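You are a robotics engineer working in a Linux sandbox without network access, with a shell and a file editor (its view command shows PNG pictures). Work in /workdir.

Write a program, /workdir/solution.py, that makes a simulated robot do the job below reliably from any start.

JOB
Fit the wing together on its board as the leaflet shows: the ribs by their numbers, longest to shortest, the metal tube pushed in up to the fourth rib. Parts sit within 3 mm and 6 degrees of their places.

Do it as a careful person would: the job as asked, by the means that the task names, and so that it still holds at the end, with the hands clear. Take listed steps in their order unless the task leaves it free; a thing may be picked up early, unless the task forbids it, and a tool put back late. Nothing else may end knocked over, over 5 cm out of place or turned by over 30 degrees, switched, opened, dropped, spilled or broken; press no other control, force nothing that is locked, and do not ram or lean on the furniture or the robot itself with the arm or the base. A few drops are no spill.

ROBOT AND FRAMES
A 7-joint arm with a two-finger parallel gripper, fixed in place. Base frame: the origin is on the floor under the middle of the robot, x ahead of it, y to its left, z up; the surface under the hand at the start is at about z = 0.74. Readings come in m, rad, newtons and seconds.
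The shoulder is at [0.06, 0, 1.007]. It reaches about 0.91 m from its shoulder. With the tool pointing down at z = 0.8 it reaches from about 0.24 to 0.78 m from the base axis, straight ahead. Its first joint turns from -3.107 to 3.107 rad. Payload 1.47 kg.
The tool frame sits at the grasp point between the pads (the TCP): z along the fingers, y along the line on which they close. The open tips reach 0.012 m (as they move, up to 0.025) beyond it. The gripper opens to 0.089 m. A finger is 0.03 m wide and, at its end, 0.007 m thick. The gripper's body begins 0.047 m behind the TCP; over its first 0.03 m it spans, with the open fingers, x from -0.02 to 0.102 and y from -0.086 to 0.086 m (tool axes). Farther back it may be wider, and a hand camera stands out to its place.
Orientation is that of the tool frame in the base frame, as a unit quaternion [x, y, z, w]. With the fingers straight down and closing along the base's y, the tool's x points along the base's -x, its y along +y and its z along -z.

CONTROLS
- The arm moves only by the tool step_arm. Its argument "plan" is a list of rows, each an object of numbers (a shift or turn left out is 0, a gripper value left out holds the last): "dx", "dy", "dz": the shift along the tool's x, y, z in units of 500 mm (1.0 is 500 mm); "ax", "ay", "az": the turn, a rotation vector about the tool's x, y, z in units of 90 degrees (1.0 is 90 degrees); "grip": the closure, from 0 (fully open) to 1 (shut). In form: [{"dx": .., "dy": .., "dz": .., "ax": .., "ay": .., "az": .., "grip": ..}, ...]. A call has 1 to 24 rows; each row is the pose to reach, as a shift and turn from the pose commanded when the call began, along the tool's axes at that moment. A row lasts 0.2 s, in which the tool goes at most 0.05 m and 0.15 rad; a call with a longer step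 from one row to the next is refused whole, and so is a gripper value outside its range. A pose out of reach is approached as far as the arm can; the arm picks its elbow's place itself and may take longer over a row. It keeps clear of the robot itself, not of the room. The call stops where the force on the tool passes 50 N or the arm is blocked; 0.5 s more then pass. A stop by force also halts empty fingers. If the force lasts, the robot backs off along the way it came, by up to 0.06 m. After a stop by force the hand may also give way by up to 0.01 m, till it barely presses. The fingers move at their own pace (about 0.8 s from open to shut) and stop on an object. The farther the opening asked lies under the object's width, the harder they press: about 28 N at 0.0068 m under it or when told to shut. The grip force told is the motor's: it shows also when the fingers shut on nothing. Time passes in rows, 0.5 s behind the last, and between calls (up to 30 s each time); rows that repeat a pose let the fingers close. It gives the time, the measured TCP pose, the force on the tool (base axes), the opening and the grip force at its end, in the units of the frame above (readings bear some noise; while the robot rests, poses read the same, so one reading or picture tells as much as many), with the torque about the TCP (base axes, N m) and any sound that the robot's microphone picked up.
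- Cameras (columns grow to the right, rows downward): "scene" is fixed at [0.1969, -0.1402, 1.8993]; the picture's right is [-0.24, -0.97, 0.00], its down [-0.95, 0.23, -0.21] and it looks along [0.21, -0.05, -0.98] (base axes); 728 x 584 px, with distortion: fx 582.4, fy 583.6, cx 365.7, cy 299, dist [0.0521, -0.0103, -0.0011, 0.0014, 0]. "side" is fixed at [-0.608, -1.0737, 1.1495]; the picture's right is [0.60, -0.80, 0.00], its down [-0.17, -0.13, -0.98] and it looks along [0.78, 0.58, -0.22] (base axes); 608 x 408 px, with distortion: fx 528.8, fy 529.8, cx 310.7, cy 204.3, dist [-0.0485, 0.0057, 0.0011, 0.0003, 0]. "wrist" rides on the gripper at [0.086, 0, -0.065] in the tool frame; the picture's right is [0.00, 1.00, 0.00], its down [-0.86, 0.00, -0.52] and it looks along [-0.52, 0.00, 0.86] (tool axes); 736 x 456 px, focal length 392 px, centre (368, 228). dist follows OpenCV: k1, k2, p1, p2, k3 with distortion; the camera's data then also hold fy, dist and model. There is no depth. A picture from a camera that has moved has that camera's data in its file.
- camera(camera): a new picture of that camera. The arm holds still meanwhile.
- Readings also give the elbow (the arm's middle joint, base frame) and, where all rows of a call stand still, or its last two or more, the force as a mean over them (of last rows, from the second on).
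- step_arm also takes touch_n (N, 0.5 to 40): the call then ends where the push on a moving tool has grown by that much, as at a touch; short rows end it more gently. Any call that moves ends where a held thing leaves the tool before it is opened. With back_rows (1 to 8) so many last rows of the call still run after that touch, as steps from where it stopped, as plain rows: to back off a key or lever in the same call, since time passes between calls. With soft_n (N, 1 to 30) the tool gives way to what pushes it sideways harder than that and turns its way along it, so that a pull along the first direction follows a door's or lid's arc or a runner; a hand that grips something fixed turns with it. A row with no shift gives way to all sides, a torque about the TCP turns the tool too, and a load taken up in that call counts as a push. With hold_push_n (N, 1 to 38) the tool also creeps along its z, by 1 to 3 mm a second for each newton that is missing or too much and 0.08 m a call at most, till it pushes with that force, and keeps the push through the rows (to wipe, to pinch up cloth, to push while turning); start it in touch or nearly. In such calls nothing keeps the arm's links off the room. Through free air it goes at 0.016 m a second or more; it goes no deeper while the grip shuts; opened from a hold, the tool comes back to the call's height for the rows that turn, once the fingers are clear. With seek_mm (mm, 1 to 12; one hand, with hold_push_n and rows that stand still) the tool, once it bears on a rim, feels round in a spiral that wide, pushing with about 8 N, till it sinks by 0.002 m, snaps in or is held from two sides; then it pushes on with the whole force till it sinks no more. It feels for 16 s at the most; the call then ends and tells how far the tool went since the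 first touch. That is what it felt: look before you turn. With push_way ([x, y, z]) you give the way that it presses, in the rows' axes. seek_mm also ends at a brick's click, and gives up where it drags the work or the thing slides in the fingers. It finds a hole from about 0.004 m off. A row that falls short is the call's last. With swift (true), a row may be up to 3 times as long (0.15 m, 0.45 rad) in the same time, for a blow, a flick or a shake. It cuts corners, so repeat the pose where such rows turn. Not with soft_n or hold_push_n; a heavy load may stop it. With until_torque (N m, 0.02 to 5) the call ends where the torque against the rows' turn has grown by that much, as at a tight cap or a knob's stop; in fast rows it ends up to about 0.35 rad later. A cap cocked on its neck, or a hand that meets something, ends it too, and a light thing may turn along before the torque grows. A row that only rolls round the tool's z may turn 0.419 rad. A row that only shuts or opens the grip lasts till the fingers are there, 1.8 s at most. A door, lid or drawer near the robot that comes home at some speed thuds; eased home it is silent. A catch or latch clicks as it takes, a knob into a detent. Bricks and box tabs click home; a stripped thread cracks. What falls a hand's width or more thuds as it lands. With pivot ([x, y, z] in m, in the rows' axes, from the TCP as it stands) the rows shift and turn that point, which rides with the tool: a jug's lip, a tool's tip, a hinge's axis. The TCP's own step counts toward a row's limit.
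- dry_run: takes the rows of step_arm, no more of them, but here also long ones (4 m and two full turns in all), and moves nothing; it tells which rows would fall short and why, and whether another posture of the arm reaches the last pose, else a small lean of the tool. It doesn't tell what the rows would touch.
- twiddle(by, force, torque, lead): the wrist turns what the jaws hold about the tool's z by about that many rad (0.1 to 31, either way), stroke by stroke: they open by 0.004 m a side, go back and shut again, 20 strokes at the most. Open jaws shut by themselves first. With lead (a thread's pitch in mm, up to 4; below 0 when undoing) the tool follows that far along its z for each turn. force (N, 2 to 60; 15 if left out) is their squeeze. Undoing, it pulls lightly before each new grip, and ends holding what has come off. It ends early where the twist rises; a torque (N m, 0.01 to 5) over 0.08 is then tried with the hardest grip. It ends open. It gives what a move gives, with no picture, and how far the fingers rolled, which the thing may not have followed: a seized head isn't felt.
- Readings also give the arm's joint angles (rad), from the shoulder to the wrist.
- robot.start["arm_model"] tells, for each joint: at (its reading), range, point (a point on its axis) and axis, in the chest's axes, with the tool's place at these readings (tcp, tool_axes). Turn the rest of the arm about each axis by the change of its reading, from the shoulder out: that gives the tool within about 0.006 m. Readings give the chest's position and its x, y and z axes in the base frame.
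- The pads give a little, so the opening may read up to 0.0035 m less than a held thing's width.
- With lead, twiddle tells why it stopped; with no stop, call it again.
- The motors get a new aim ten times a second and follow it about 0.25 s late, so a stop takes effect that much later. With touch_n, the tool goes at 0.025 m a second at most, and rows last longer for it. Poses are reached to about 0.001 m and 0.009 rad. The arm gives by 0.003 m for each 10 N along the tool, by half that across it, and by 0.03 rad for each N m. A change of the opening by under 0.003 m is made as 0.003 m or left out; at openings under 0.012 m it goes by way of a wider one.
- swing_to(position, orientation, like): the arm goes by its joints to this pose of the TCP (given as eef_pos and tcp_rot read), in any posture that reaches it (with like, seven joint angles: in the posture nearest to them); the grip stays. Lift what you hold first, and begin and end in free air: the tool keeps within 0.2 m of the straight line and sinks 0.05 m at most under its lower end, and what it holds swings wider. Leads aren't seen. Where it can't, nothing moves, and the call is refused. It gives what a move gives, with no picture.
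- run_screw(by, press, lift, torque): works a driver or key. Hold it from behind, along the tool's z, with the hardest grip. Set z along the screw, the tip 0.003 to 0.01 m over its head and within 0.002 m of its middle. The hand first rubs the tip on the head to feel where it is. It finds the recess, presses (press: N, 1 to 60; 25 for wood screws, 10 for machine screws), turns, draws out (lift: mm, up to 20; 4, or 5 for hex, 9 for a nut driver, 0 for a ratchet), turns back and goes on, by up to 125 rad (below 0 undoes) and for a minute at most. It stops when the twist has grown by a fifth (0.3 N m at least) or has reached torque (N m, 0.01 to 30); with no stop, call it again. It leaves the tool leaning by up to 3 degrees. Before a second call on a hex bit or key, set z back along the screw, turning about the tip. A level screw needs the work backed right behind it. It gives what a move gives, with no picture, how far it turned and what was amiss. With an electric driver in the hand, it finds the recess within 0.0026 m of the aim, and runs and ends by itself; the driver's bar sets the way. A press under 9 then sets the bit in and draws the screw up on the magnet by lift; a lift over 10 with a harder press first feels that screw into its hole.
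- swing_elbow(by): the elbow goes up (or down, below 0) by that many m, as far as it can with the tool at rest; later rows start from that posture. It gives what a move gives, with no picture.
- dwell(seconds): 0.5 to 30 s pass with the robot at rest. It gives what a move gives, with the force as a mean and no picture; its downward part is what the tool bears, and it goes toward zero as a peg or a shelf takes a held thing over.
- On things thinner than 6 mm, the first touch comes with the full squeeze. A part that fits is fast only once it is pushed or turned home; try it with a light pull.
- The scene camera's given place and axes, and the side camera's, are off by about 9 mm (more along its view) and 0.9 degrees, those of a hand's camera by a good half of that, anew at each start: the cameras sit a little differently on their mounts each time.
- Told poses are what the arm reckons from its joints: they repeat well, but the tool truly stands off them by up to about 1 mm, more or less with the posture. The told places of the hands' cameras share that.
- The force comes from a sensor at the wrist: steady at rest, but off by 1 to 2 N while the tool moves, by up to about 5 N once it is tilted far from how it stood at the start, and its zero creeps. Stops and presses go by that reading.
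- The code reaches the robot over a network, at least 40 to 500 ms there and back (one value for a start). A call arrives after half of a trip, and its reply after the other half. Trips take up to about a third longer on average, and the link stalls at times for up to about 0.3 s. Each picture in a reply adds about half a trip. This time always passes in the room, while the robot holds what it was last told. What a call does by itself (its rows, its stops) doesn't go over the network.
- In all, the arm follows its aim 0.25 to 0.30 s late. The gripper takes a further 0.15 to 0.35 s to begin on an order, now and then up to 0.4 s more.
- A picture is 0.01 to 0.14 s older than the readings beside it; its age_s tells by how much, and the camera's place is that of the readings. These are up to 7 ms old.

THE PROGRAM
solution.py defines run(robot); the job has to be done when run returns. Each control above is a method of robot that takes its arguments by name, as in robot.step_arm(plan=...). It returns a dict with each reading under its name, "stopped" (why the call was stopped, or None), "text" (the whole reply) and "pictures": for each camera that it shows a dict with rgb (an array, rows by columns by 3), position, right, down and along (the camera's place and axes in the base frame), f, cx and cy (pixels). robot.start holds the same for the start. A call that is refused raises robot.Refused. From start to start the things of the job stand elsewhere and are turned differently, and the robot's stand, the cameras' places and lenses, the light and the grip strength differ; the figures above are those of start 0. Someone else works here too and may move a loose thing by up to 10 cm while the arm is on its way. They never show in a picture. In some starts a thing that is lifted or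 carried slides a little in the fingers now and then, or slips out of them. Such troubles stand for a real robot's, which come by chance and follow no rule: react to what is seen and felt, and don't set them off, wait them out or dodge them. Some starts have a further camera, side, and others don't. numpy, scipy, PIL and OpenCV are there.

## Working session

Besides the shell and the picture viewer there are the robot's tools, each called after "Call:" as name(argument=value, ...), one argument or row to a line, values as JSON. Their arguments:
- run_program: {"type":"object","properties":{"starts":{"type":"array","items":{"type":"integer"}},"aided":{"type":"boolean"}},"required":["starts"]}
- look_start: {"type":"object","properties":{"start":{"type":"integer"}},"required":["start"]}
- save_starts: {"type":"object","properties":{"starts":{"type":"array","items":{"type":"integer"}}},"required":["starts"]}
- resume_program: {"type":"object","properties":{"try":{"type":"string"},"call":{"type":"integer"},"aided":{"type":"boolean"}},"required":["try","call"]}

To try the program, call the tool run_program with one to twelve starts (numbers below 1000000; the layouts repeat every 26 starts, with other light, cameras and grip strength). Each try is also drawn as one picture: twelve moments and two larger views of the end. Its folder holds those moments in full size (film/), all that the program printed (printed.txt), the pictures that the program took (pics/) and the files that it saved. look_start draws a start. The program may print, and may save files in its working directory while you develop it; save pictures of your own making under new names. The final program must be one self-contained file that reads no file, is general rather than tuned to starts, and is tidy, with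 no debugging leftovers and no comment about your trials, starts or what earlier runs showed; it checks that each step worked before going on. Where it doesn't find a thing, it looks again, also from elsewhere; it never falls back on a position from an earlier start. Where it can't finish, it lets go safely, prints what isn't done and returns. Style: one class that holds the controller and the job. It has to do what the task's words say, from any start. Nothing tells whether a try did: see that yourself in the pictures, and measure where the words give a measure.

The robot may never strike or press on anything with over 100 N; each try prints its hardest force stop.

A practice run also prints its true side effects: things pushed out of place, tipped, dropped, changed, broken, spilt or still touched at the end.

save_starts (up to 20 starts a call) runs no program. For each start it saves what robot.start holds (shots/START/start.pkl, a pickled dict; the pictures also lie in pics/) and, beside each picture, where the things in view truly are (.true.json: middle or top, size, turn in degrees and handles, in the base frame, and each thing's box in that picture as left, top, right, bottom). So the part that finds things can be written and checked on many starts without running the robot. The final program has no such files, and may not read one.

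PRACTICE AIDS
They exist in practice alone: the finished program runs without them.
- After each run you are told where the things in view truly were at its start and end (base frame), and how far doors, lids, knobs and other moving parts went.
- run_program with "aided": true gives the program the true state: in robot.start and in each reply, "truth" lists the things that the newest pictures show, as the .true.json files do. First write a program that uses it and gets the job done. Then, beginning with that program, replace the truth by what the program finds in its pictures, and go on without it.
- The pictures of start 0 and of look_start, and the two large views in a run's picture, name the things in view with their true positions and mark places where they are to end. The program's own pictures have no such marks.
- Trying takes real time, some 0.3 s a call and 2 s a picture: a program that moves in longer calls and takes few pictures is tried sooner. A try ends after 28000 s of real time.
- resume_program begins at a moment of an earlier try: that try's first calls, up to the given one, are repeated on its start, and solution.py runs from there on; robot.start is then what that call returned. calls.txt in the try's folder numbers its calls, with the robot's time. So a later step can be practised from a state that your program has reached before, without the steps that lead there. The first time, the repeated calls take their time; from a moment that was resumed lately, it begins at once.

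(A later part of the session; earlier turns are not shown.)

```bash
cd /workdir && ls && cat build.sh && wc -l src/* && cat src/a_geometry.py src/b_vision.py
```

```text
base.py
build.sh
cal.py
cal_006_start11.npy
cal_006_start11.pkl
cal_007_start0.npy
cal_007_start0.pkl
carbon_pics.pkl
geo.py
lay.py
layouts.pkl
lg.py
mkresume.py
off.py
off2.py
pics
rect.py
rib_pics.pkl
runs
sheet.py
shots
solution.py
src
src_v1
src_v2
src_v3
src_v4
src_v5
start0
sub.py
t1.py
t10.py
t11.py
t12.py
t13.py
t14.py
t15.py
t16.py
t17.py
t18.py
t19.py
t2.py
t20.py
t21.py
t22.py
t23.py
t24.py
t25.py
t26.py
t27.py
t28.py
t29.py
t3.py
t30.py
t31.py
t32.py
t33.py
t34.py
t35.py
t36.py
t37.py
t38.py
t39.py
t4.py
t40.py
t5.py
t6.py
t7.py
t8.py
t9.py
v
cd /workdir && cat src/a_geometry.py src/b_vision.py src/c_find.py src/d_robot.py src/x_dev.py > solution.py && python -m pyflakes solution.py 2>/dev/null; python -c "import ast;ast.parse(open('/workdir/solution.py').read())"
  340 src/a_geometry.py
  250 src/b_vision.py
  283 src/c_find.py
  644 src/d_robot.py
  100 src/x_dev.py
   21 src/y_exp.py
   96 src/y_phys.py
   59 src/y_survey.py
 1793 total
"""Assembles the glider wing on its building board.

Lengths are in mm and poses are 4 x 4 matrices.  The board's frame has its origin in the middle
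of the top face, x (u) from root to tip and y (v) toward the leading edge.  A part's frame has
its origin in the middle of its underside, x along it and y across it, where the fingers close.
"""
from copy import copy
from itertools import product
from types import SimpleNamespace

import cv2
import numpy as np
from scipy.spatial.transform import Rotation

TABLE_Z = 740.0
BOARD_Z = 760.0
RACK_Z = 744.0
REST_Z = 752.0
SHOULDER = np.array([60.0, 0.0, 1007.0])
FULL_OPENING = 88.9
CAMERA_TILT = 0.5429
CRUISE_Z = 865.0
TIPPING = 1.134
ATTEMPTS = 10
LOOKOUTS = ((425, 20), (320, -110), (0, 60), (620, 160), (560, -140), (380, 260), (-425, 20), (-320, -110), (0, -120),
            (-600, 120))


# ---------------------------------------------------------------- poses

def pose(x=0.0, y=0.0, z=0.0, yaw=0.0, pitch=0.0, roll=0.0):
    matrix = np.eye(4)
    matrix[:3, :3] = Rotation.from_euler('ZYX', [yaw, pitch, roll]).as_matrix()
    matrix[:3, 3] = x, y, z
    return matrix


def twist(step):
    """The pose made of a shift (mm) and a rotation vector (mrad)."""
    matrix = np.eye(4)
    matrix[:3, :3] = cv2.Rodrigues(np.array(step[3:], float) / 1000)[0]
    matrix[:3, 3] = step[:3]
    return matrix


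def untwist(matrix):
    return np.r_[matrix[:3, 3], Rotation.from_matrix(matrix[:3, :3]).as_rotvec() * 1000]


def inverse(matrix):
    result = np.eye(4)
    result[:3, :3] = matrix[:3, :3].T
    result[:3, 3] = -matrix[:3, :3].T @ matrix[:3, 3]
    return result


def apply(matrix, points):
    return np.asarray(points, float) @ matrix[:3, :3].T + matrix[:3, 3]


def shifted(matrix, step):
    result = matrix.copy()
    result[:3, 3] += step
    return result


def raised(matrix, height):
    return shifted(matrix, (0, 0, height))


def wrap(angle):
    return (angle + np.pi) % (2 * np.pi) - np.pi


def heading_of(matrix):
    return np.arctan2(matrix[1, 0], matrix[0, 0])


def bearing_of(point):
    return np.arctan2(point[1] - SHOULDER[1], point[0] - SHOULDER[0])


def aligned(matrix, other):
    """A pose, turned end for end if that makes it head the same way as another."""
    return matrix @ pose(yaw=np.pi * (matrix[:3, 0] @ other[:3, 0] < 0))


def hand(point, heading, lean=0.0, roll=0.0):
    """The tool pointing down, its camera toward heading and its fingers leaning that way."""
    return pose(*point, heading, -lean, np.pi + roll)


def fingertip(opening):
    """How far the fingertips reach beyond the TCP."""
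    return np.sqrt(55.0 ** 2 - (35.465 - (FULL_OPENING - opening) / 2) ** 2) - 30.0


CAMERA = pose(86, 0, -65, 0, -CAMERA_TILT) @ pose(yaw=np.pi / 2)
HAND = np.array([(0, 0, 25), (115, 25, -60), (115, -25, -60), (115, 0, -110), (0, 70, -50), (0, -70, -50),
                 (0, 0, -150), (0, 0, -300)])


def aimed(tool, point, distance):
    """The tool's pose, shifted so that the camera looks straight at a point."""
    return shifted(tool, point - apply(tool @ CAMERA, (0, 0, distance)))


def viewpoint(point, distance, heading, lean):
    return aimed(hand(point, heading, lean), point, distance)


def strain(tool):
    """How hard a pose is for the arm: 0 when easy, over 1 at the end of its reach or of its wrist's turn."""
    wrist = apply(tool, (0, 0, -247)) - SHOULDER
    axial = wrist @ tool[:3, 2]
    stretch = np.hypot(axial, np.sqrt(wrist @ wrist - axial ** 2) - 76)
    turn = abs(wrap(heading_of(tool) - bearing_of(tool[:3, 3])))
    return max(0.0, (stretch - 600) / 40, (230 - stretch) / 40, (turn - 2.3) / 0.6) ** 2 + 10 * (stretch > 644)


def intrusion(tool, width, points):
    """How deep the deepest of some points lies in the room that the fingers need round a part of this width."""
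    x, y, z = apply(inverse(tool), points).T
    return np.min([17 - abs(x), abs(y) - width / 2, width / 2 + 12 - abs(y), fingertip(width) - z], 0).max(initial=0)


def path(start, end, stride):
    """Poses from start to end, a row apart, turning the way that the wrist's last joint allows."""
    ends = []
    for matrix in (start, end):
        yaw, pitch, roll = Rotation.from_matrix(matrix[:3, :3]).as_euler('ZYX')
        bearing = bearing_of(matrix[:3, 3])
        ends.append(np.r_[matrix[:3, 3], bearing + wrap(yaw - bearing), pitch, roll % (2 * np.pi)])
    change = ends[1] - ends[0]
    turn = abs(change[3]) * 0.4 + np.linalg.norm(change[3:]) * 0.6 + np.linalg.norm(change[4:]) * 0.5
    count = int(np.ceil(max(np.linalg.norm(change[:3]) / stride, turn / 0.14, 1e-6)))
    return [pose(*(ends[0] + change * (k + 1) / count)) for k in range(count)]


def trail(start, targets, stride):
    """Poses from start through all targets."""
    poses = [start]
    for target in targets:
        if np.abs(target - poses[-1]).max() > 1e-6:
            poses += path(poses[-1], target, stride)
    return poses[1:] or [start]


def nearest_on_path(poses, point):
    """The pose along a path of poses that lies nearest to a point."""
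    options = []
    for start, end in zip(poses, poses[1:]):
        step = untwist(inverse(start) @ end)
        share = apply(inverse(start), point) @ step[:3] / max(step[:3] @ step[:3], 1e-9)
        options.append(start @ twist(step * np.clip(share, 0, 1)))
    return min(options, key=lambda option: np.linalg.norm(option[:3, 3] - point))


# ---------------------------------------------------------------- shapes

def prism(outline, axis, low, high, spacing=2.5):
    """A polygon drawn out along an axis, with sample points on all its edges."""
    outline = np.array(outline, float)
    sides = np.roll(outline, -1, 0) - outline
    turn = np.sign(np.sum(outline[:, 0] * sides[:, 1] - outline[:, 1] * sides[:, 0]))
    normals = np.insert(turn * sides[:, ::-1] * [1, -1], axis, 0, 1)
    normals /= np.linalg.norm(normals, axis=1)[:, None]
    near, far = np.insert(outline, axis, low, 1), np.insert(outline, axis, high, 1)
    cap = np.eye(3)[axis]
    faces, samples = [near, far], []
    for i in range(len(outline)):
        j = (i + 1) % len(outline)
        faces.append(np.array([near[i], near[j], far[j], far[i]]))
        for a, b, first, second in ((near[i], near[j], normals[i], -cap), (far[i], far[j], normals[i], cap),
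                                    (near[i], far[i], normals[i], normals[i - 1])):
            length = np.linalg.norm(b - a)
            count = max(1, round(length / (spacing if length > 30 else spacing / 2)) - 1)
            for share in (np.arange(count) + 1) / (count + 1):
                samples.append([a + (b - a) * share, (b - a) / length, first, second])
    return SimpleNamespace(faces=faces, samples=np.array(samples), corners=np.vstack([near, far]))


def moved(shape, matrix):
    samples = shape.samples @ matrix[:3, :3].T
    samples[:, 0] += matrix[:3, 3]
    return SimpleNamespace(faces=[apply(matrix, face) for face in shape.faces], samples=samples,
                           corners=apply(matrix, shape.corners))


def joined(shapes):
    return SimpleNamespace(faces=[face for shape in shapes for face in shape.faces],
                           samples=np.vstack([shape.samples for shape in shapes]),
                           corners=np.vstack([shape.corners for shape in shapes]))


def slot(middle, width, mouth, floor):
    """Corners of a square slot, from low x to high x."""
    a, b = middle - width / 2, middle + width / 2
    return [(a, mouth), (a, floor), (b, floor), (b, mouth)]


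def chord(u):
    return 190 - 6 * (u + 159) / 44


def spar_shape(height, sweep):
    top = []
    for x in np.arange(-154, 155, 44) / np.cos(sweep):
        top += [(x - 3.1, height), (x - 2.2, height - 2), (x - 2.2, height / 2),
                (x + 2.2, height / 2), (x + 2.2, height - 2), (x + 3.1, height)]
    bottom = [(-166, 0)] + slot(-44, 9.2, 0, 3) + [(168, 0)]
    return prism(bottom + [(168, height)] + top[::-1] + [(-166, height)], 1, -2, 2)


def rib_top(c, x):
    s = ((c - 34) / 2 + 10.65 - x) / c
    return 1.4 * c * (0.2969 * np.sqrt(s) - 0.126 * s - 0.3516 * s ** 2 + 0.2843 * s ** 3 - 0.1015 * s ** 4)


def rib_shape(c):
    half, main = (c - 34) / 2, 0.22 * c - 6.35
    notch, floor = main + 20, rib_top(c, main + 20) - 9
    bottom = [(-half, 0)] + slot(main - 0.4 * c, 4.8, 0, 6) + slot(main, 4.6, 0, 7) + [(half, 0)]
    nose = [(x, rib_top(c, x)) for x in np.linspace(half, notch + 4.2, 4)]
    dip = [(notch + 3.25, floor + 7), (notch + 3.25, floor), (notch - 3.25, floor), (notch - 3.25, floor + 7.5)]
    back = [(x, rib_top(c, x)) for x in np.linspace(notch - 4.2, -half, 13)]
    return prism(bottom + nose + dip + back, 1, -2, 2)


def tip_shape(low=0.0):
    flat = slot(-32.6, 5.4, 15, 2.5) + slot(26.1, 4.6, 15, 2.5) + slot(46.1, 7.5, 15, 6)
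    arc = [(55.25, 15), (55.1, 9), (54, 4.4), (52, 0.6), (48, -3.5), (44, -6.25), (40, -8.3), (30, -11.6),
           (20, -13.55), (10, -14.65)]
    return prism(flat + arc + [(0, -15)] + [(-x, y) for x, y in arc[::-1]], 2, low, 16)


def box_outline(width, height):
    return [(-width / 2, 0), (width / 2, 0), (width / 2, height), (-width / 2, height)]


def make_part(name, kind, body, place, tips, spots, rolls=(), face=None):
    """A part with its place on the board.

    tips is the height above its underside to which the fingertips go, spots are the points along it where
    the fingers find room at that place, and rolls are the angles by which it can fall over.
    """
    length, width, height = np.ptp(body.corners, axis=0)
    part = SimpleNamespace(name=name, kind=kind, material=kind, body=body, shape=face or body, place=place,
                           length=length, width=width, height=height, roll=0.0, offset=np.eye(4),
                           tips=tips, spots={spot: abs(spot - spots[0]) / 150 for spot in spots}, crowding={},
                           balance=0.05 * length * (kind == 'rib'), crosswise=False,
                           pose=None, last_seen=None, blocked=[], fitted=False)
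    part.fallen = [posture_of(part, roll) for roll in np.radians(rolls)]
    return part


def resting(body, roll):
    """The pose that rolls a body and lays it centred on the plane z = 0."""
    _, y, z = apply(pose(roll=roll), body.corners).T
    return pose(0, -(y.min() + y.max()) / 2, -z.min(), roll=roll)


def posture_of(part, roll):
    """A part that has rolled by an angle, as a part of its own; its place is where it can be laid down."""
    posture = copy(part)
    posture.roll, posture.offset, posture.tips = roll, resting(part.body, roll), None
    posture.body = posture.shape = moved(part.body, posture.offset)
    _, posture.width, posture.height = np.ptp(posture.body.corners, axis=0)
    posture.spots = {part.balance + step: abs(step) / 100 + 2 * (abs(step) > 9)
                     for step in range(-168, 169, 8 if part.kind == 'rib' else 24)
                     if abs(part.balance + step) < part.length / 2 + 5}
    if part.kind == 'spar':
        posture.material = 'rib'
    elif part.kind == 'rib' and roll:
        side, (u, v, _) = 2 * np.sign(roll), part.place[:3, 3]
        posture.shape = moved(prism(part.body.faces[0][:, ::2], 1, side - 0.01, side + 0.01), posture.offset)
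        posture.material, posture.place = 'face', pose(np.clip(u + 8, -140, 146), v, 13, np.pi / 2)
    elif part.kind != 'rib':
        posture.crosswise, posture.place = True, pose(-5, -7, 12.6, -np.pi / 2, 0.0296)
        posture.spots = {135: 0, -135: 0, 150: 0.3, -150: 0.3, 0: 4}
    return posture


def section(part, spot):
    """The middle and the width of a part where the fingers close on it, and the height that their tips go to."""
    x, y, z = part.body.samples[:, 0].T
    near = abs(x - spot) < 15
    y, z = y[near], z[near]
    tips = z.min() - 1 if np.ptp(y) > 10 else max(z.min() - 1, z.max() - 14)
    return (y.min() + y.max()) / 2, np.ptp(y), tips if part.tips is None else part.tips


def make_parts():
    """The parts in the leaflet's order."""
    nose = prism([(-4.5, 0), (3, 0), (4.5, 2), (4.5, 5.5), (1.8, 10.2), (-4.5, 14)], 0, -167, 167)
    wedge = prism([(11, 0), (11, 8), (-11, 4), (-11, 0)], 0, -167, 167)
    tube = prism([(4 * np.cos(a), 4 + 4 * np.sin(a)) for a in np.arange(16) * np.pi / 8], 0, -85, 85)
    spar_spots, edge_spots = (0, -18, 24, 55, -72, 80, -103, 103), (0, -24, 24, -55, 55, -80, 80, -103, 103)
    ribs = [make_part(f'rib {i + 1}', 'rib', rib_shape(chord(u)), pose(u, 46.35 - 0.22 * chord(u), 0, np.pi / 2),
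                      7, (max(0, 10 - 3 * i), -6), (90, -90, 50, -50)) for i, u in enumerate(range(-159, 150, 44))]
    return [
        make_part('main spar', 'spar', spar_shape(14, 0), pose(-5, 40), 4, spar_spots, (90, -90)),
        make_part('rear spar', 'spar', spar_shape(12, 0.05449), pose(-5, -27.6, 0, 0.05449), 3.5, spar_spots, (90, -90)),
        make_part('leading edge', 'edge', nose, pose(-5, 82.82, 0, -0.03816), 0.5, edge_spots, (90, -120)),
        make_part('trailing edge', 'edge', wedge, pose(-5, -70.68, 0, 0.09787), -1.2, edge_spots, (90, -90)),
        *ribs,
        make_part('carbon spar', 'carbon', prism(box_outline(6, 9), 0, -160, 160), pose(-5, 60, 12.5, 0, 0.021),
                  2, (0, -44, 44, -88, 88), (90,)),
        make_part('tip block', 'tip', tip_shape(), pose(166.7, 13.9, 0, np.pi / 2), 11, (0,), face=tip_shape(15.99)),
        make_part('tube', 'tube', tube, pose(-114, 13, 8), -1, (-28, -12))]


def jig_blocks(parts):
    """The orange blocks that are glued to the board."""
    def block(length, top, at):
        return moved(prism([(0, 0), (5, 0), (5, top), (1.5, top), (0, top - 1.5)], 0, -length / 2, length / 2), at)

    blocks = []
    for part in parts[:4]:
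        top = 7 if part.height > 10 else 4.5
        for x in np.array([-132, 132]) / part.place[0, 0]:
            for turn in (0, np.pi):
                blocks.append(block(12, top, part.place @ pose(x, yaw=turn) @ pose(y=part.width / 2 + 0.35)))
        if part.kind == 'spar':
            blocks.append(moved(prism(box_outline(16, 2.6), 0, -4, 4), part.place @ pose(-44)))
        else:
            for turn in (-np.pi / 2, np.pi / 2):
                blocks.append(block(part.width, top, part.place @ pose(yaw=turn) @ pose(y=167.5)))
    return blocks + [block(16, 7, pose(182.4, 14, 0, -np.pi / 2))]


def plan_lines():
    """Sample points and directions on the lines that are printed on the board."""
    ends = [((u, 40 + 0.28 * chord(u), 0), (u, 40 - 0.72 * chord(u), 0)) for u in range(-159, 150, 44)]
    ends += [((-170, 40 + k * chord(-170), 0), (160, 40 + k * chord(160), 0)) for k in (0, -0.4, 0.28, -0.72)]
    samples = []
    for a, b in np.array(ends, float):
        length = np.linalg.norm(b - a)
        samples += [[a + (b - a) * s / length - [0, 0.17, 0], (b - a) / length] for s in np.arange(1.5, length, 3)]
    return np.array(samples)


# ---------------------------------------------------------------- pictures

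TABLE_TINT = np.array([-0.28, -0.21])


def tint_of(colours):
    """Log ratios of red and of blue to green."""
    logs = np.log(colours + 4)
    return logs[..., 0] - logs[..., 1], logs[..., 2] - logs[..., 1]


def white_balance(rgb):
    """Gains that give the green table its true tint, or None if the picture shows no table."""
    colours = cv2.blur(rgb, (5, 5))[::4, ::4].reshape(-1, 3).astype(np.float32)
    red, blue = tint_of(colours)
    green = (red < -0.06) & (blue < -0.08) & (red + blue < -0.33) & (colours[:, 1] > 40)
    if green.mean() < 0.05:
        return None
    shift = TABLE_TINT - [np.median(red[green]), np.median(blue[green])]
    return np.exp([shift[0], 0, shift[1]]).astype(np.float32)


def is_table(colours):
    red, blue = tint_of(colours)
    return (red < -0.1) & (blue < -0.05) & (colours[..., 1] > 12)


def is_paper(colours, white):
    """Whether colours can be those of the board's paper, which looks warmer in the shade of wood."""
    red, blue = tint_of(colours)
    level = colours[..., 1] / white
    return (red - blue < np.interp(level, (0.35, 0.85), (0.47, 0.19))) & (red > -0.13) & (level > 0.16)


def is_kind(colours, kind, white):
    """Whether colours can be those of a part of this kind."""
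    red, blue = tint_of(colours)
    if kind == 'sheet':
        return is_paper(colours, white)
    if kind == 'block':
        return (red > 0.3) & (red - blue > 0.7)
    if kind == 'tip':
        return (red > 0.5) & (blue > -0.4) & (colours[..., 0] > 0.25 * white)
    if kind == 'carbon':
        level = colours[..., 1] / white
        return (red > -0.1) & (red - blue < np.interp(level, (0.15, 0.3), (0.2, 0.08))) & (level < 0.7)
    if kind == 'tube':
        return (red > -0.1) & (red - blue < 0.2)
    if kind == 'face':
        return (red > 0) & (red < 0.26) & (red - blue > 0.25) & (colours[..., 1] > 0.45 * white)
    if kind == 'edge':
        return (red > -0.04) & (red < 0.3) & (red - blue > 0.12) & (colours[..., 1] > 0.2 * white)
    return (red > 0.02) & (red < 0.62) & (red - blue > 0.25)


def make_view(picture, position, opening, gains):
    """A picture with the tool's pose; the picture's axes tell the tool's turn more finely than the readings."""
    axes = Rotation.from_matrix(np.array([picture['right'], picture['down'], picture['along']]).T).as_matrix()
    tool = pose(*position)
    tool[:3, :3] = axes @ CAMERA[:3, :3].T
    rgb = np.asarray(picture['rgb']).astype(np.float32)
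    image = rgb * gains
    burnt = (rgb[..., 0] > 248) & (image[..., 2] < 0.85 * image[..., 1])
    image[burnt, 0] = np.maximum(image[burnt, 0], 1.08 * image[burnt, 1])
    table = is_table(cv2.blur(image, (3, 3)))
    white = min(250.0, 1.75 * np.median(image[..., 1][table])) if table.mean() > 0.01 else 200.0
    return SimpleNamespace(image=image, camera=tool @ CAMERA, tool=tool, opening=opening, white=white,
                           focal=picture['f'], centre=np.array([picture['cx'], picture['cy']]) - 0.5)


def project(view, points):
    """Pixels of points that are given in the camera's frame."""
    return points[..., :2] / np.maximum(points[..., 2:], 5) * view.focal + view.centre


def paint(view, shape, relation, scale=1):
    """The mask of a shape whose pose in the camera's frame is relation."""
    mask = np.zeros(np.array(view.image.shape[:2]) * scale, np.uint8)
    for face in shape.faces:
        points = apply(relation, face)
        if points[:, 2].min() < 10:
            points = clip_near(points)
        if len(points):
            pixels = (project(view, points) + 0.5) * scale - 0.5
            cv2.fillPoly(mask, [np.round(pixels * 16).astype(np.int32)], 1, shift=4)
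    return mask


def clip_near(points, near=10):
    kept = []
    for a, b in zip(points, np.roll(points, -1, 0)):
        if a[2] >= near:
            kept.append(a)
        if (a[2] >= near) != (b[2] >= near):
            kept.append(a + (b - a) * (near - a[2]) / (b[2] - a[2]))
    return np.array(kept)


def unhidden(view, mount):
    """The mask of the pixels that the fingers leave free."""
    end, half = fingertip(view.opening), view.opening / 2
    fingers = [prism([(side * half, end), (side * (half + 7.5), end), (side * (half + 9), end - 17),
                      (side * (half + 13), end - 17), (side * (half + 24), end - 70), (side * half, end - 70)],
                     0, -15.5, 15.5, 50) for side in (-1, 1)]
    mask = paint(view, joined(fingers), inverse(CAMERA @ mount))
    mask[[0, -1]] = 0
    free = cv2.dilate(mask, np.ones((9, 9), np.uint8)) == 0
    free[:2], free[-2:], free[:, :2], free[:, -2:] = False, False, False, False
    return free


def read_mask(mask, pixels):
    """A mask's values at pixels; False outside the picture."""
    cells = np.round(pixels).astype(int)
    inside = (cells >= 0).all(-1) & (cells < mask.shape[::-1]).all(-1)
    cells = np.where(inside[..., None], cells, 0)
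    return inside & (mask[cells[..., 1], cells[..., 0]] > 0)


def read_image(view, pixels):
    pixels = pixels.astype(np.float32)
    return cv2.remap(view.image, pixels[..., 0], pixels[..., 1], cv2.INTER_LINEAR, borderMode=cv2.BORDER_REPLICATE)


def crosswise(view, points, directions, relation):
    """Pixels of points on edges, and unit vectors across those edges in the picture."""
    pixels = project(view, apply(relation, points))
    along = project(view, apply(relation, points + 0.1 * directions)) - pixels
    along /= np.linalg.norm(along, axis=1)[:, None] + 1e-12
    return pixels, along[:, ::-1] * [1, -1]


def outline(view, shape, relation):
    """The visible points of a shape's outline: in its frame, as pixels, and their outward normals."""
    eye = inverse(relation)[:3, 3]
    points, directions, first, second = shape.samples.transpose(1, 0, 2)
    rim = ((eye - points) * first).sum(1) * ((eye - points) * second).sum(1) < 0
    rim &= apply(relation, points)[:, 2] > 20
    points = points[rim]
    pixels, normals = crosswise(view, points, directions[rim], relation)
    mask = paint(view, shape, relation, 2)
    ahead, behind = (read_mask(mask, (pixels + side * normals) * 2 + 0.5) for side in (1.2, -1.2))
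    normals[ahead] *= -1
    keep = (ahead != behind) & read_mask(view.free, pixels)
    return points[keep], pixels[keep], normals[keep]


def profiles(view, pixels, normals, offsets, spread=1):
    """Colours along the normals, and whether the fingers leave them free."""
    spots = pixels[:, None] + normals[:, None] * offsets[:, None]
    sideways = (normals[:, ::-1] * [1, -1])[:, None]
    colours = np.mean([read_image(view, spots + k * sideways) for k in range(-spread, spread + 1)], 0)
    return colours, read_mask(view.free, spots)


NO_MARKS = np.zeros((0, 3)), np.zeros((0, 2)), np.zeros((0, 2))


def contrast(inner, outer):
    """Weights that tell two lights apart, mainly by tint, as shading changes their brightness."""
    change, mean = outer - inner, outer + inner
    share = (change * mean).sum(-1, keepdims=True) / ((mean * mean).sum(-1, keepdims=True) + 1e-12)
    weights = change - 0.96 * share * mean
    return weights, np.maximum((weights * change).sum(-1), 1e-12)


def outline_marks(view, shape, kind, relation, reach):
    """Points of a shape's outline, each with the nearest place where the picture shows that outline."""
    points, pixels, normals = outline(view, shape, relation)
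    if not len(points):
        return NO_MARKS
    offsets = np.arange(-reach - 4, reach + 4.1, 0.5)
    colours, free = profiles(view, pixels, normals, offsets)
    body = is_kind(colours, kind, view.white) & free
    if kind == 'tip':
        ground = colours[..., 0] - colours[..., 1] < 0.15 * view.white
    elif kind in ('face', 'carbon'):
        ground = ~body
    elif kind == 'sheet':
        ground = is_table(colours) | is_kind(colours, 'rib', view.white)
    else:
        ground = is_table(colours) | is_paper(colours, view.white) & read_mask(view.board, pixels)[:, None]
        if kind == 'tube':
            ground |= is_kind(colours, 'rib', view.white)
        else:
            body &= ~ground
    ground &= free & ~body
    light = (colours / 255) ** 2.2
    at = np.arange(8, len(offsets) - 8)
    steep = contrast(np.roll(light, 2, 1), np.roll(light, -2, 1))[1]
    edge = (steep[:, at] >= steep[:, at - 1]) & (steep[:, at] > steep[:, at + 1])
    edge &= steep[:, at] > 0.12 * contrast(light[:, at - 6], light[:, at + 6])[1]
    edge &= (ground[:, at + 4] | ground[:, at + 7]) & (body[:, at - 3] | body[:, at - 6]) & ~ground[:, at - 3]
    found = edge.any(1)
    best = at[np.where(edge, np.abs(offsets[at]), np.inf).argmin(1)][found]
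    window = np.take_along_axis(light[found], (best[:, None] + np.arange(-5, 6))[..., None], 1)
    inner, outer = window[:, :2].mean(1), window[:, -2:].mean(1)
    weights, total = contrast(inner, outer)
    level = ((window - inner[:, None]) * weights[:, None]).sum(2) / total[:, None]
    shift = offsets[best] - 2.75 + 0.5 * (1 - np.clip(2 * level - 0.5, 0, 1)).sum(1)
    return points[found], pixels[found] + normals[found] * shift[:, None], normals[found]


def line_marks(view, lines, relation, reach):
    """Points of the printed lines, each with the place where the picture shows a line."""
    pixels, normals = crosswise(view, lines[:, 0], lines[:, 1], relation)
    keep = read_mask(view.free, pixels) & (apply(relation, lines[:, 0])[:, 2] > 20)
    if not keep.any():
        return NO_MARKS
    points, pixels, normals = lines[keep, 0], pixels[keep], normals[keep]
    offsets = np.arange(-reach - 4, reach + 4.1, 0.5)
    colours, free = profiles(view, pixels, normals, offsets, 3)
    red = colours[..., 0]
    paper = is_paper(colours, view.white) & free
    depth = np.minimum(red[:, :-14], red[:, 14:]) - red[:, 7:-7]
    depth *= paper[:, :-14] & paper[:, 14:] & (np.abs(red[:, :-14] - red[:, 14:]) < 0.06 * view.white)
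    depth *= colours[:, 7:-7, 2] > red[:, 7:-7] - 0.04 * view.white
    best, rows = depth.argmax(1), np.arange(len(depth))
    window = np.take_along_axis(red, best[:, None] + np.arange(15), 1)
    ink = np.clip(np.linspace(window[:, 0], window[:, -1], 15, axis=1) - window, 0, None) ** 2
    shift = offsets[best] + 0.5 * (ink * np.arange(15)).sum(1) / (ink.sum(1) + 1e-6)
    found = depth[rows, best] > 0.03 * view.white
    return points[found], (pixels + normals * shift[:, None])[found], normals[found]


def adjust(views, relate, gauge, spreads, reaches):
    """Fits unknowns so that a model meets the pictures.

    relate(unknowns) gives the model's pose in each camera's frame, gauge(view, relation, reach) the marks,
    and spreads how far each unknown may be from zero.  Also returns how many marks agree.
    """
    spreads = np.array(spreads, float)
    unknowns = np.zeros(len(spreads))

    def misses(values):
        return np.concatenate([((project(view, apply(relation, points)) - pixels) * normals).sum(1)
                               for view, relation, (points, pixels, normals) in zip(views, relate(values), marks)])

    for reach in reaches:
        marks = [gauge(view, relation, reach) for view, relation in zip(views, relate(unknowns))]
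        now = misses(unknowns)
        slopes = np.array([misses(unknowns + step) - now for step in np.eye(len(spreads)) * 0.1]).T * 10
        step = np.zeros(len(spreads))
        for scale in np.geomspace(reach, reach / 5, 5):
            weighted = slopes.T / (1 + ((now + slopes @ step) / scale) ** 2)
            step = -np.linalg.solve(weighted @ slopes + np.diag(spreads ** -2), weighted @ now + unknowns / spreads ** 2)
        unknowns = unknowns + step
    return unknowns, int((np.abs(misses(unknowns)) < 1.0).sum())
```

```bash
cd /workdir && cat src/c_find.py src/x_dev.py
```

```text
# ---------------------------------------------------------------- finding things

def on_plane(view, pixels, height):
    """Where the rays through pixels meet a level plane."""
    rays = np.c_[(pixels - view.centre) / view.focal, np.ones(len(pixels))] @ view.camera[:3, :3].T
    return view.camera[:3, 3] + rays * ((height - view.camera[2, 3]) / np.minimum(rays[:, 2], -0.05))[:, None]


def match_blocks(view, blocks):
    """The board's rough pose from the pattern of its orange blocks, or None."""
    colours = cv2.blur(view.image, (2, 2))
    red, blue = tint_of(colours)
    orange = (red > 0.4) & (blue < -0.4) & (colours[..., 0] > 0.4 * view.white) & view.free
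    _, _, stats, middles = cv2.connectedComponentsWithStats(orange.astype(np.uint8))
    spots = on_plane(view, middles[stats[:, 4] >= 5][1:], BOARD_Z + 4)[:, :2]
    if not 6 <= len(spots) <= 120:
        return None
    spots = spots[:, 0] + 1j * spots[:, 1]
    model = np.array([complex(*block.corners.mean(0)[:2]) for block in blocks])
    best, result = 5.5, None
    for yaw in np.radians(np.arange(0, 360, 1.5)):
        shifts = (spots[:, None] - model * np.exp(1j * yaw))
        trials = shifts.ravel()
        scores = np.exp(-np.abs(shifts - trials[:, None, None]).min(2) ** 2 / 50).sum(1)
        if scores.max() > best:
            best, middle = scores.max(), trials[scores.argmax()]
            result = pose(middle.real, middle.imag, BOARD_Z, yaw)
    return result


def materials(view):
    """A map of the picture for each material: 1 where it shows, -1 where something else does, 0 where unknown."""
    colours = cv2.GaussianBlur(view.image, (0, 0), 0.7)
    table = is_table(colours) & view.free
    if table.mean() > 0.02:
        weight = cv2.blur(table.astype(np.float32), (81, 81))[..., None]
        light = cv2.blur(colours * table[..., None], (81, 81)) + 0.03 * np.median(colours[table], 0)
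        colours = colours * (weight + 0.03) / light * np.exp([TABLE_TINT[0], 0, TABLE_TINT[1]]) * 115
    red, blue = tint_of(colours)
    level, warmth = colours[..., 1] / 200, red - blue
    pale = (red > -0.11) & (blue < -0.14) & (warmth > 0.1) & (level > 0.6)
    grey = (red > -0.1) & (warmth < 0.23) & ~pale
    span = np.ones((int(16 * view.focal / (view.camera[2, 3] - BOARD_Z)) | 1,) * 2, np.uint8)
    beyond = cv2.morphologyEx((grey & view.free & (view.board == 0)).astype(np.uint8), cv2.MORPH_OPEN, span)
    beyond = cv2.morphologyEx(cv2.dilate(beyond, span), cv2.MORPH_CLOSE, span, iterations=3) > 0
    scarlet = (red > 0.5) & (blue > -0.48 * red) & (level > 0.08)
    wood = ((red > -0.02) & (warmth > 0.2) | pale) & (red < 0.72) & ~scarlet
    wood &= ~(is_paper(colours, 200) & (view.board > 0))
    masks = dict(rib=wood, edge=wood & (red < 0.19) & (level > 0.6) & (warmth < 0.8),
                 spar=wood & ((red > 0.16) | (level < 0.6)), face=wood & (red < 0.26) & (level > 0.5), tip=scarlet,
                 carbon=np.where(view.board, is_kind(colours, 'carbon', 170),
                                 grey & (level < 0.75) | (level < 0.17) & (warmth < 0.4)),
                 tube=grey & (level > 0.35) & (view.board == 0))
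    return {kind: np.where(mask & ~beyond, 1, -1).astype(np.float32) * view.clear for kind, mask in masks.items()}


def lay_flat(view, layer, height, cell):
    """A map of the picture as seen from above on a level plane, and the place of the map's middle."""
    middle = on_plane(view, view.centre[None], height)[0]
    half = int(min(1.15 * np.linalg.norm(middle - view.camera[:3, 3]), 500) / cell)
    grid = np.arange(-half, half + 1) * cell
    points = np.dstack([*np.meshgrid(grid, grid), np.zeros((len(grid),) * 2)]) + middle
    pixels = project(view, apply(view.seen, points)).astype(np.float32)
    return cv2.remap(layer, pixels[..., 0], pixels[..., 1], cv2.INTER_LINEAR), middle


def find_bars(view, layer, length, width, height, least, cell=2.0):
    """Poses of rectangles that are filled with a material and have little of it round them, best first."""
    flat, middle = lay_flat(view, layer, height, cell)
    half = len(flat) // 2
    inner = [int(size / cell) | 1 for size in (length - 4, width - 2)]
    boxes = [inner, (inner[0] + 14, inner[1]), (inner[0], inner[1] + 10), (inner[0], inner[1] + 14)]
    peaks = []
    for angle in np.arange(0, 180, 1.0 if length > 10 * width else 2.0):
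        turned = cv2.warpAffine(flat, cv2.getRotationMatrix2D((half, half), angle, 1), flat.shape)
        bar, longer, wide, wider = (cv2.boxFilter(turned, -1, box, normalize=False) for box in boxes)
        fill = bar / np.prod(inner)
        score = fill - 0.15 * (longer - bar) / (14 * inner[1]) - 0.4 * (wider - wide) / (4 * inner[0])
        score[fill < least] = 0
        while score.max() > least + 0.2:
            row, column = np.unravel_index(score.argmax(), score.shape)
            place = pose(*middle, np.radians(angle)) @ pose((column - half) * cell, (row - half) * cell)
            peaks.append((score[row, column], place))
            score[max(0, row - inner[1] - 4):row + inner[1] + 5] = 0
    found = []
    for _, place in sorted(peaks, key=lambda peak: -peak[0]):
        if not any(overlap(place, length, other, length, width + 12) for other in found):
            found.append(place)
    return found


def overlap(place, length, other, other_length, reach):
    """Whether a bar lies along another one, within a reach to either side."""
    x, y, _ = apply(inverse(other) @ place, np.outer(np.linspace(-0.5, 0.5, 9), (length, 0, 0))).T
    return ((abs(x) < other_length / 2) & (abs(y) < reach)).mean() > 0.3


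def bar_size(part):
    """The rectangle that a part fills when seen from above."""
    if part.kind == 'tip':
        return 104, 24
    if part.material == 'face':
        return part.length, 12
    return part.length, 22 if part.width > 20 else min(part.width, 6)


def fit(part, guess, views, spreads, reaches=(8, 4, 2.5, 2)):
    """The pose near a guess at which a part's outline meets the pictures, and how many of its points agree."""
    values, count = adjust(views, lambda x: [view.seen @ guess @ twist(x) for view in views],
                           lambda view, relation, reach: outline_marks(view, part.shape, part.material, relation, reach),
                           spreads, reaches)
    return guess @ twist(values), count


def cover(view, layer, shape, place):
    """The area of a shape's silhouette that shows a material, less the area that does not."""
    mask = paint(view, shape, view.seen @ place, 3)
    return float((cv2.resize(mask.astype(np.float32), layer.shape[::-1], interpolation=cv2.INTER_AREA) * layer).sum())


def likeness(view, layer, shape, place):
    """1 where a material fills a shape's silhouette and is nowhere round it, 0 where nothing sets it off."""
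    mask = paint(view, shape, view.seen @ place)
    ring = cv2.dilate(mask, np.ones((9, 9), np.uint8)) > cv2.dilate(mask, np.ones((5, 5), np.uint8))
    if mask.sum() < 50 or not ring.any():
        return 0.0
    return float(layer[mask > 0].mean() - layer[ring].mean()) / 2


def right_wood(part, view, place):
    """Tells the two spars apart: the main spar is of a yellower wood than the rear one."""
    inside = (cv2.erode(paint(view, part.shape, view.seen @ place), np.ones((3, 3), np.uint8)) > 0) & view.free
    if part.kind != 'spar' or not inside.any():
        return inside.any()
    red, blue = tint_of(view.image[inside])
    return (-np.median(blue) > 1.45 * np.median(red)) == (part.name == 'main spar')


def between_ends(view, part, place):
    """A strip's pose, moved along its length till it lies between the places where its even top face ends."""
    along = np.arange(-part.length / 2 - 60, part.length / 2 + 60.1, 0.25)
    pixels = project(view, apply(view.seen @ place, np.outer(along, (1, 0, 0)) + (0, 0, part.height)))
    colours = cv2.GaussianBlur(read_image(view, pixels[None]), (15, 1), 3)[0] / view.white
    steps = np.linalg.norm(np.gradient(colours, axis=0), axis=1) * read_mask(view.free, pixels)
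    rough, first = np.cumsum(np.maximum(steps - 0.008, 0)), np.arange(481)
    last = first + round(part.length * 4)
    scores = steps[first] + steps[last] - 0.2 * (rough[last - 10] - rough[first + 10])
    return place @ pose(along[scores.argmax()] + part.length / 2)


def slid(view, place, height):
    """A pose moved along the camera's line of sight to another height."""
    eye, result = view.camera[:3, 3], place.copy()
    result[:3, 3] = eye + (place[:3, 3] - eye) * (height - eye[2]) / (place[2, 3] - eye[2])
    return result


def measure(part, guess, views, surfaces):
    """A part's pose from a wide and a close view; it is tried both ways round and on each surface."""
    options = []
    for surface, turn in product(surfaces, (0,) if part.kind in ('carbon', 'tube') else (0, np.pi)):
        place = raised(slid(views[0], guess, surface + part.height / 2), -part.height / 2) @ pose(yaw=turn)
        if part.kind in ('spar', 'edge'):
            place, _ = fit(part, place, views, [4, 3, 4, 1, 40, 20], (14, 8, 4, 2.5))
            options.append(fit(part, place, views[1:], [2, 1, 1, 40 if part.kind == 'spar' else 1, 5, 5], (3, 2, 2)))
        else:
            place, _ = fit(part, place, views[1:], [4, 4, 0.01, 0.01, 0.01, 40], (14, 14, 8, 4, 2.5, 2))
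            mismatch = np.linalg.norm((slid(views[0], guess, surface + part.height / 2) - place)[:2, 3])
            options.append((place, fit(part, place, views, [1, 1, 0.01, 0.01, 0.01, 5], (3, 2))[1] - 5 * mismatch))
    return max(options, key=lambda option: option[1])[0]


def roll_of(place):
    return np.arctan2(place[2, 1], place[2, 2])


def identify(parts, guess, views, surfaces):
    """The posture and pose that best explain a thing which may have fallen over or lie aslant.

    Also returns the share of its outline that the pictures bear out.
    """
    options = []
    for posture, surface, turn in product([p for part in parts for p in (part, *part.fallen)], surfaces, (0, np.pi)):
        place = raised(slid(views[0], guess, surface + posture.height / 2), -posture.height / 2) @ pose(yaw=turn)
        roll = 200 if posture.material in ('face', 'tip') else 5
        place, count = fit(posture, place, views, [4, 3, 4, roll, 40, 20], (14, 14, 8, 4, 2.5, 2))
        options.append((count * (abs(roll_of(place)) < 1.15), posture, place))
    count, posture, place = max(options, key=lambda option: option[0])
    return posture, place, count / max(1, sum(len(outline(view, posture.shape, view.seen @ place)[0]) for view in views))


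def crowding(view, part, place):
    """For each spot along a part, the share of the room for the fingers that something else takes up."""
    shares = {}
    for spot in part.spots:
        middle, width, _ = section(part, spot)
        points = apply(place, [(spot + x, middle + side * (width / 2 + y), 0)
                               for x in range(-16, 17, 4) for y in (4, 7, 10, 14) for side in (-1, 1)])
        colours = read_image(view, project(view, apply(view.seen, points))[None])[0]
        shares[spot] = 1 - (is_table(colours) | is_paper(colours, view.white)).mean()
    return shares


def clings(before, after, place, height):
    """Whether the wood beside a part has come along with it, when the part was lifted between two views."""
    points = apply(place, list(product(range(-140, 141, 2), (-34, -28, -22, -16, -10, 10, 16, 22, 28, 34), [0])))
    signs = []
    for view, lift in ((before, 0), (after, 0), (after, height)):
        pixels = project(view, apply(view.seen, points + (0, 0, lift))).astype(np.float32)[None]
        signs.append(cv2.remap(materials(view)['rib'], pixels[..., 0], pixels[..., 1], cv2.INTER_NEAREST)[0])
    was, stayed, came = np.array(signs)[:, np.all(signs, 0)]
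    print('clings', (came != was).sum(), (stayed != was).sum(), len(was))  #DEV
    return 1.3 * (came != was).sum() + 8 < (stayed != was).sum()


def upright(part, place):
    """A fitted pose without its roll, which the fingers take out, and without a pitch that is mere noise."""
    yaw, pitch, _ = Rotation.from_matrix(place[:3, :3]).as_euler('ZYX')
    middle = pose(*apply(place, (0, 0, part.height / 2)), yaw, pitch if abs(pitch) > 0.015 else 0)
    return middle @ pose(z=-part.height / 2)


def as_gripped(part, posture, place):
    """The posture, with its pose, that the fingers will hold when they close on a part that lies so."""
    if abs(roll_of(place)) > 0.25 and part.kind == 'tip':
        posture.pose = place
        return posture
    if abs(roll_of(place)) > 0.25:
        roll = posture.roll + roll_of(place)
    elif posture.roll < -2 and place[2, 3] > BOARD_Z + 8:
        roll = -np.pi / 2
    else:
        posture.pose = upright(posture, place)
        return posture
    held = posture_of(part, roll)
    held.pose = place @ posture.offset @ inverse(held.offset)
    return held


def fit_rack(views, guess):
    """The rack's pose, and for each view a map of the wood that shows beyond its floor."""
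    floor = SimpleNamespace(material='rib', shape=prism(box_outline(100, 4), 0, -106, 106))
    rack, _ = fit(floor, raised(guess, TABLE_Z - guess[2, 3]), views, [4, 4, 0.01, 0.01, 0.01, 30], (12, 6, 3, 2))
    return rack, [materials(view)['rib'] * (paint(view, floor.shape, view.seen @ rack) == 0) for view in views]


def read_rack(views, layers, rack, ribs):
    """The ribs that stand in the rack, each with its pose; they are told apart by their lengths."""
    scores, places = np.zeros((2, 8, len(ribs))), {}
    for way, slot_number, number in np.ndindex(scores.shape):
        guess = rack @ pose(26 * slot_number - 91, 0, RACK_Z - TABLE_Z, (way - 0.5) * np.pi)
        place, _ = fit(ribs[number], guess, views, [2, 1, 0.01, 0.01, 0.01, 8], (6, 2.5))
        places[way, slot_number, number] = place
        scores[way, slot_number, number] = sum(cover(view, layer, ribs[number].shape, place)
                                               for view, layer in zip(views, layers))
    scores[scores.max(2).sum(1).argmax()] += 40
    found = []
    for slot_number in range(8):
        way, number = np.unravel_index(scores[:, slot_number].argmax(), (2, len(ribs)))
        if scores[way, slot_number, number] > 150:
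            found.append((ribs[number], places[way, slot_number, number]))
    return found


def find_stray(views, layers, rack, rib, others):
    """The pose of a rib that stands anywhere in the rack among the others, or None."""
    layers = [layer * ~np.any([cv2.dilate(paint(view, other.shape, view.seen @ other.pose), np.ones((5, 5), np.uint8))
                               for other in others] + [0 * layer], 0) for view, layer in zip(views, layers)]
    steps = np.array(list(product(np.arange(-108, 109, 1.5), range(-54, 55, 3), [0]))) @ rack[:3, :3].T
    options = []
    for yaw in np.radians(np.arange(80, 101, 2.5)):
        place = rack @ pose(z=RACK_Z - TABLE_Z, yaw=yaw)
        points = apply(place, rib.shape.samples[::4, 0] * [0.98, 0, 0.9] + [0, 0, 1]) + steps[:, None]
        scores = 0
        for view, layer in zip(views, layers):
            pixels = project(view, apply(view.seen, points)).astype(np.float32)
            scores += cv2.remap(layer, pixels[..., 0], pixels[..., 1], cv2.INTER_LINEAR).mean(1)
        options.append((scores.max(), shifted(place, steps[scores.argmax()])))
    score, place = max(options, key=lambda option: option[0])
    print('stray', round(float(score), 2))  #DEV
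    return fit(rib, place, views, [3, 2, 1, 0.01, 10, 20], (6, 3, 2))[0] if score > 0.12 else None


import pickle, time, traceback, zlib, base64
np.set_printoptions(suppress=True, linewidth=220, precision=2)


def show(m):
    return f"{m[:3, 3].round(1)} ypr{np.degrees(Rotation.from_matrix(m[:3, :3]).as_euler('ZYX')).round(1)}"


class Enough(Exception):
    pass


class Dev(WingBuilder):
    shots = 0
    troubles = 0
    log = None
    drops = {}

    def out(self, *a):
        if self.log is None:
            self.log = open('log.txt', 'w')
        print(*a, file=self.log, flush=True)

    def note(self, *a):
        self.out(f"[{self.reply['time_s']:.0f}]", *a)

    def trouble(self, part, trouble):
        self.note('TROUBLE', part.name, trouble)
        self.troubles += 1
        if self.troubles >= LIMIT:
            self.robot.camera(camera='scene')
            raise Enough('dev limit')

    def trace(self, target, options):
        r = self.reply
        e = untwist(inverse(target) @ self.measured())
        t = r['text'].split('\n')
        extra = [l for l in t if not any(l.startswith(k) for k in ('time_s', 'eef_pos', 'tcp_rot', 'ft_force', 'moment', 'opening', 'grasp_force', 'joint angles', 'elbow', 'chest', 'joints allow', 'mean force'))]
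        self.out(f"   ~{r['time_s']:.1f} at {target[:3, 3].round(1)} h{np.degrees(heading_of(target)):.0f} e{e.round(1)} F{r['ft_force']} M{r['moment']} o{r['opening'] * 1000:.1f} g{r['grasp_force']} {options or ''} {' | '.join(extra)[:260]}")

    def keep(self, picture):
        self.shots += 1
        v = make_view(picture, self.measured()[:3, 3], 0, 1)
        self.out(f"   #pic {self.shots} e{untwist(inverse(self.aim) @ v.tool).round(1)} j{self.reply['joint angles']}")
        pickle.dump(dict(picture=picture, position=self.measured()[:3, 3], aim=self.aim, opening=self.opening(), mount=self.mount, board=self.board, gains=self.gains, held=self.held,
                         parts=[(p.name, p.pose, p.fitted) for p in self.parts], time=self.reply['time_s'], rest_z=self.rest_z, rack=self.rack), open(f'p{self.shots}.pkl', 'wb'))

    def carry(self, part, place):
        if part.name in self.drops:
            share = self.drops.pop(part.name)
            tool = place @ inverse(self.held)
            poses = self.route(tool, BOARD_Z + (24 if part.kind in ('spar', 'edge') else 35) + tool[2, 3] - place[2, 3], (), 30)
            n = max(1, int(len(poses) * share) - 2)
            self.follow(poses[:n])
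            self.follow(poses[n:n + 3] or [self.aim], part.width + 14)
            self.set_opening(0)
            self.note('DROPPED', part.name, share)
            raise RuntimeError('dropped on purpose')
        super().carry(part, place)


LIMIT = 5
STATE = None
DROPS = None
EXPERIMENT = None


def run(robot):
    try:
        d = Dev(robot)
        if STATE:
            s = pickle.loads(base64.b64decode(STATE))
            d.mount, d.board, d.bench, d.gains, d.rest_z = s['mount'], s['board'], s['board'], s['gains'], s.get('rest_z', REST_Z)
            d.rack = s.get('rack')
            todo = []
            for p, (_, at, fitted) in zip(d.parts, s['parts']):
                p.fitted = fitted
                if not fitted:
                    todo.append(p)
                    p.pose = at if len(todo) > 1 else None
            todo[0].last_seen = d.aim[:2, 3]
            install = d.install
            def some(part):
                if part.fitted:
                    return
                if part.name not in [p.name for p in todo[:s["count"]]]:
                    raise Enough('enough')
                install(part)
            d.install = some
        if DROPS:
            rng = np.random.default_rng(zlib.crc32(repr(robot.start['eef_pos']).encode()))
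            d.drops = {name: round(float(rng.uniform(0.05, 0.95)), 2) for name in DROPS(rng)}
            print('drops', d.drops)
        EXPERIMENT(d) if EXPERIMENT else d.work()
    except Enough as e:
        print(e)
    except Exception:
        traceback.print_exc()
```

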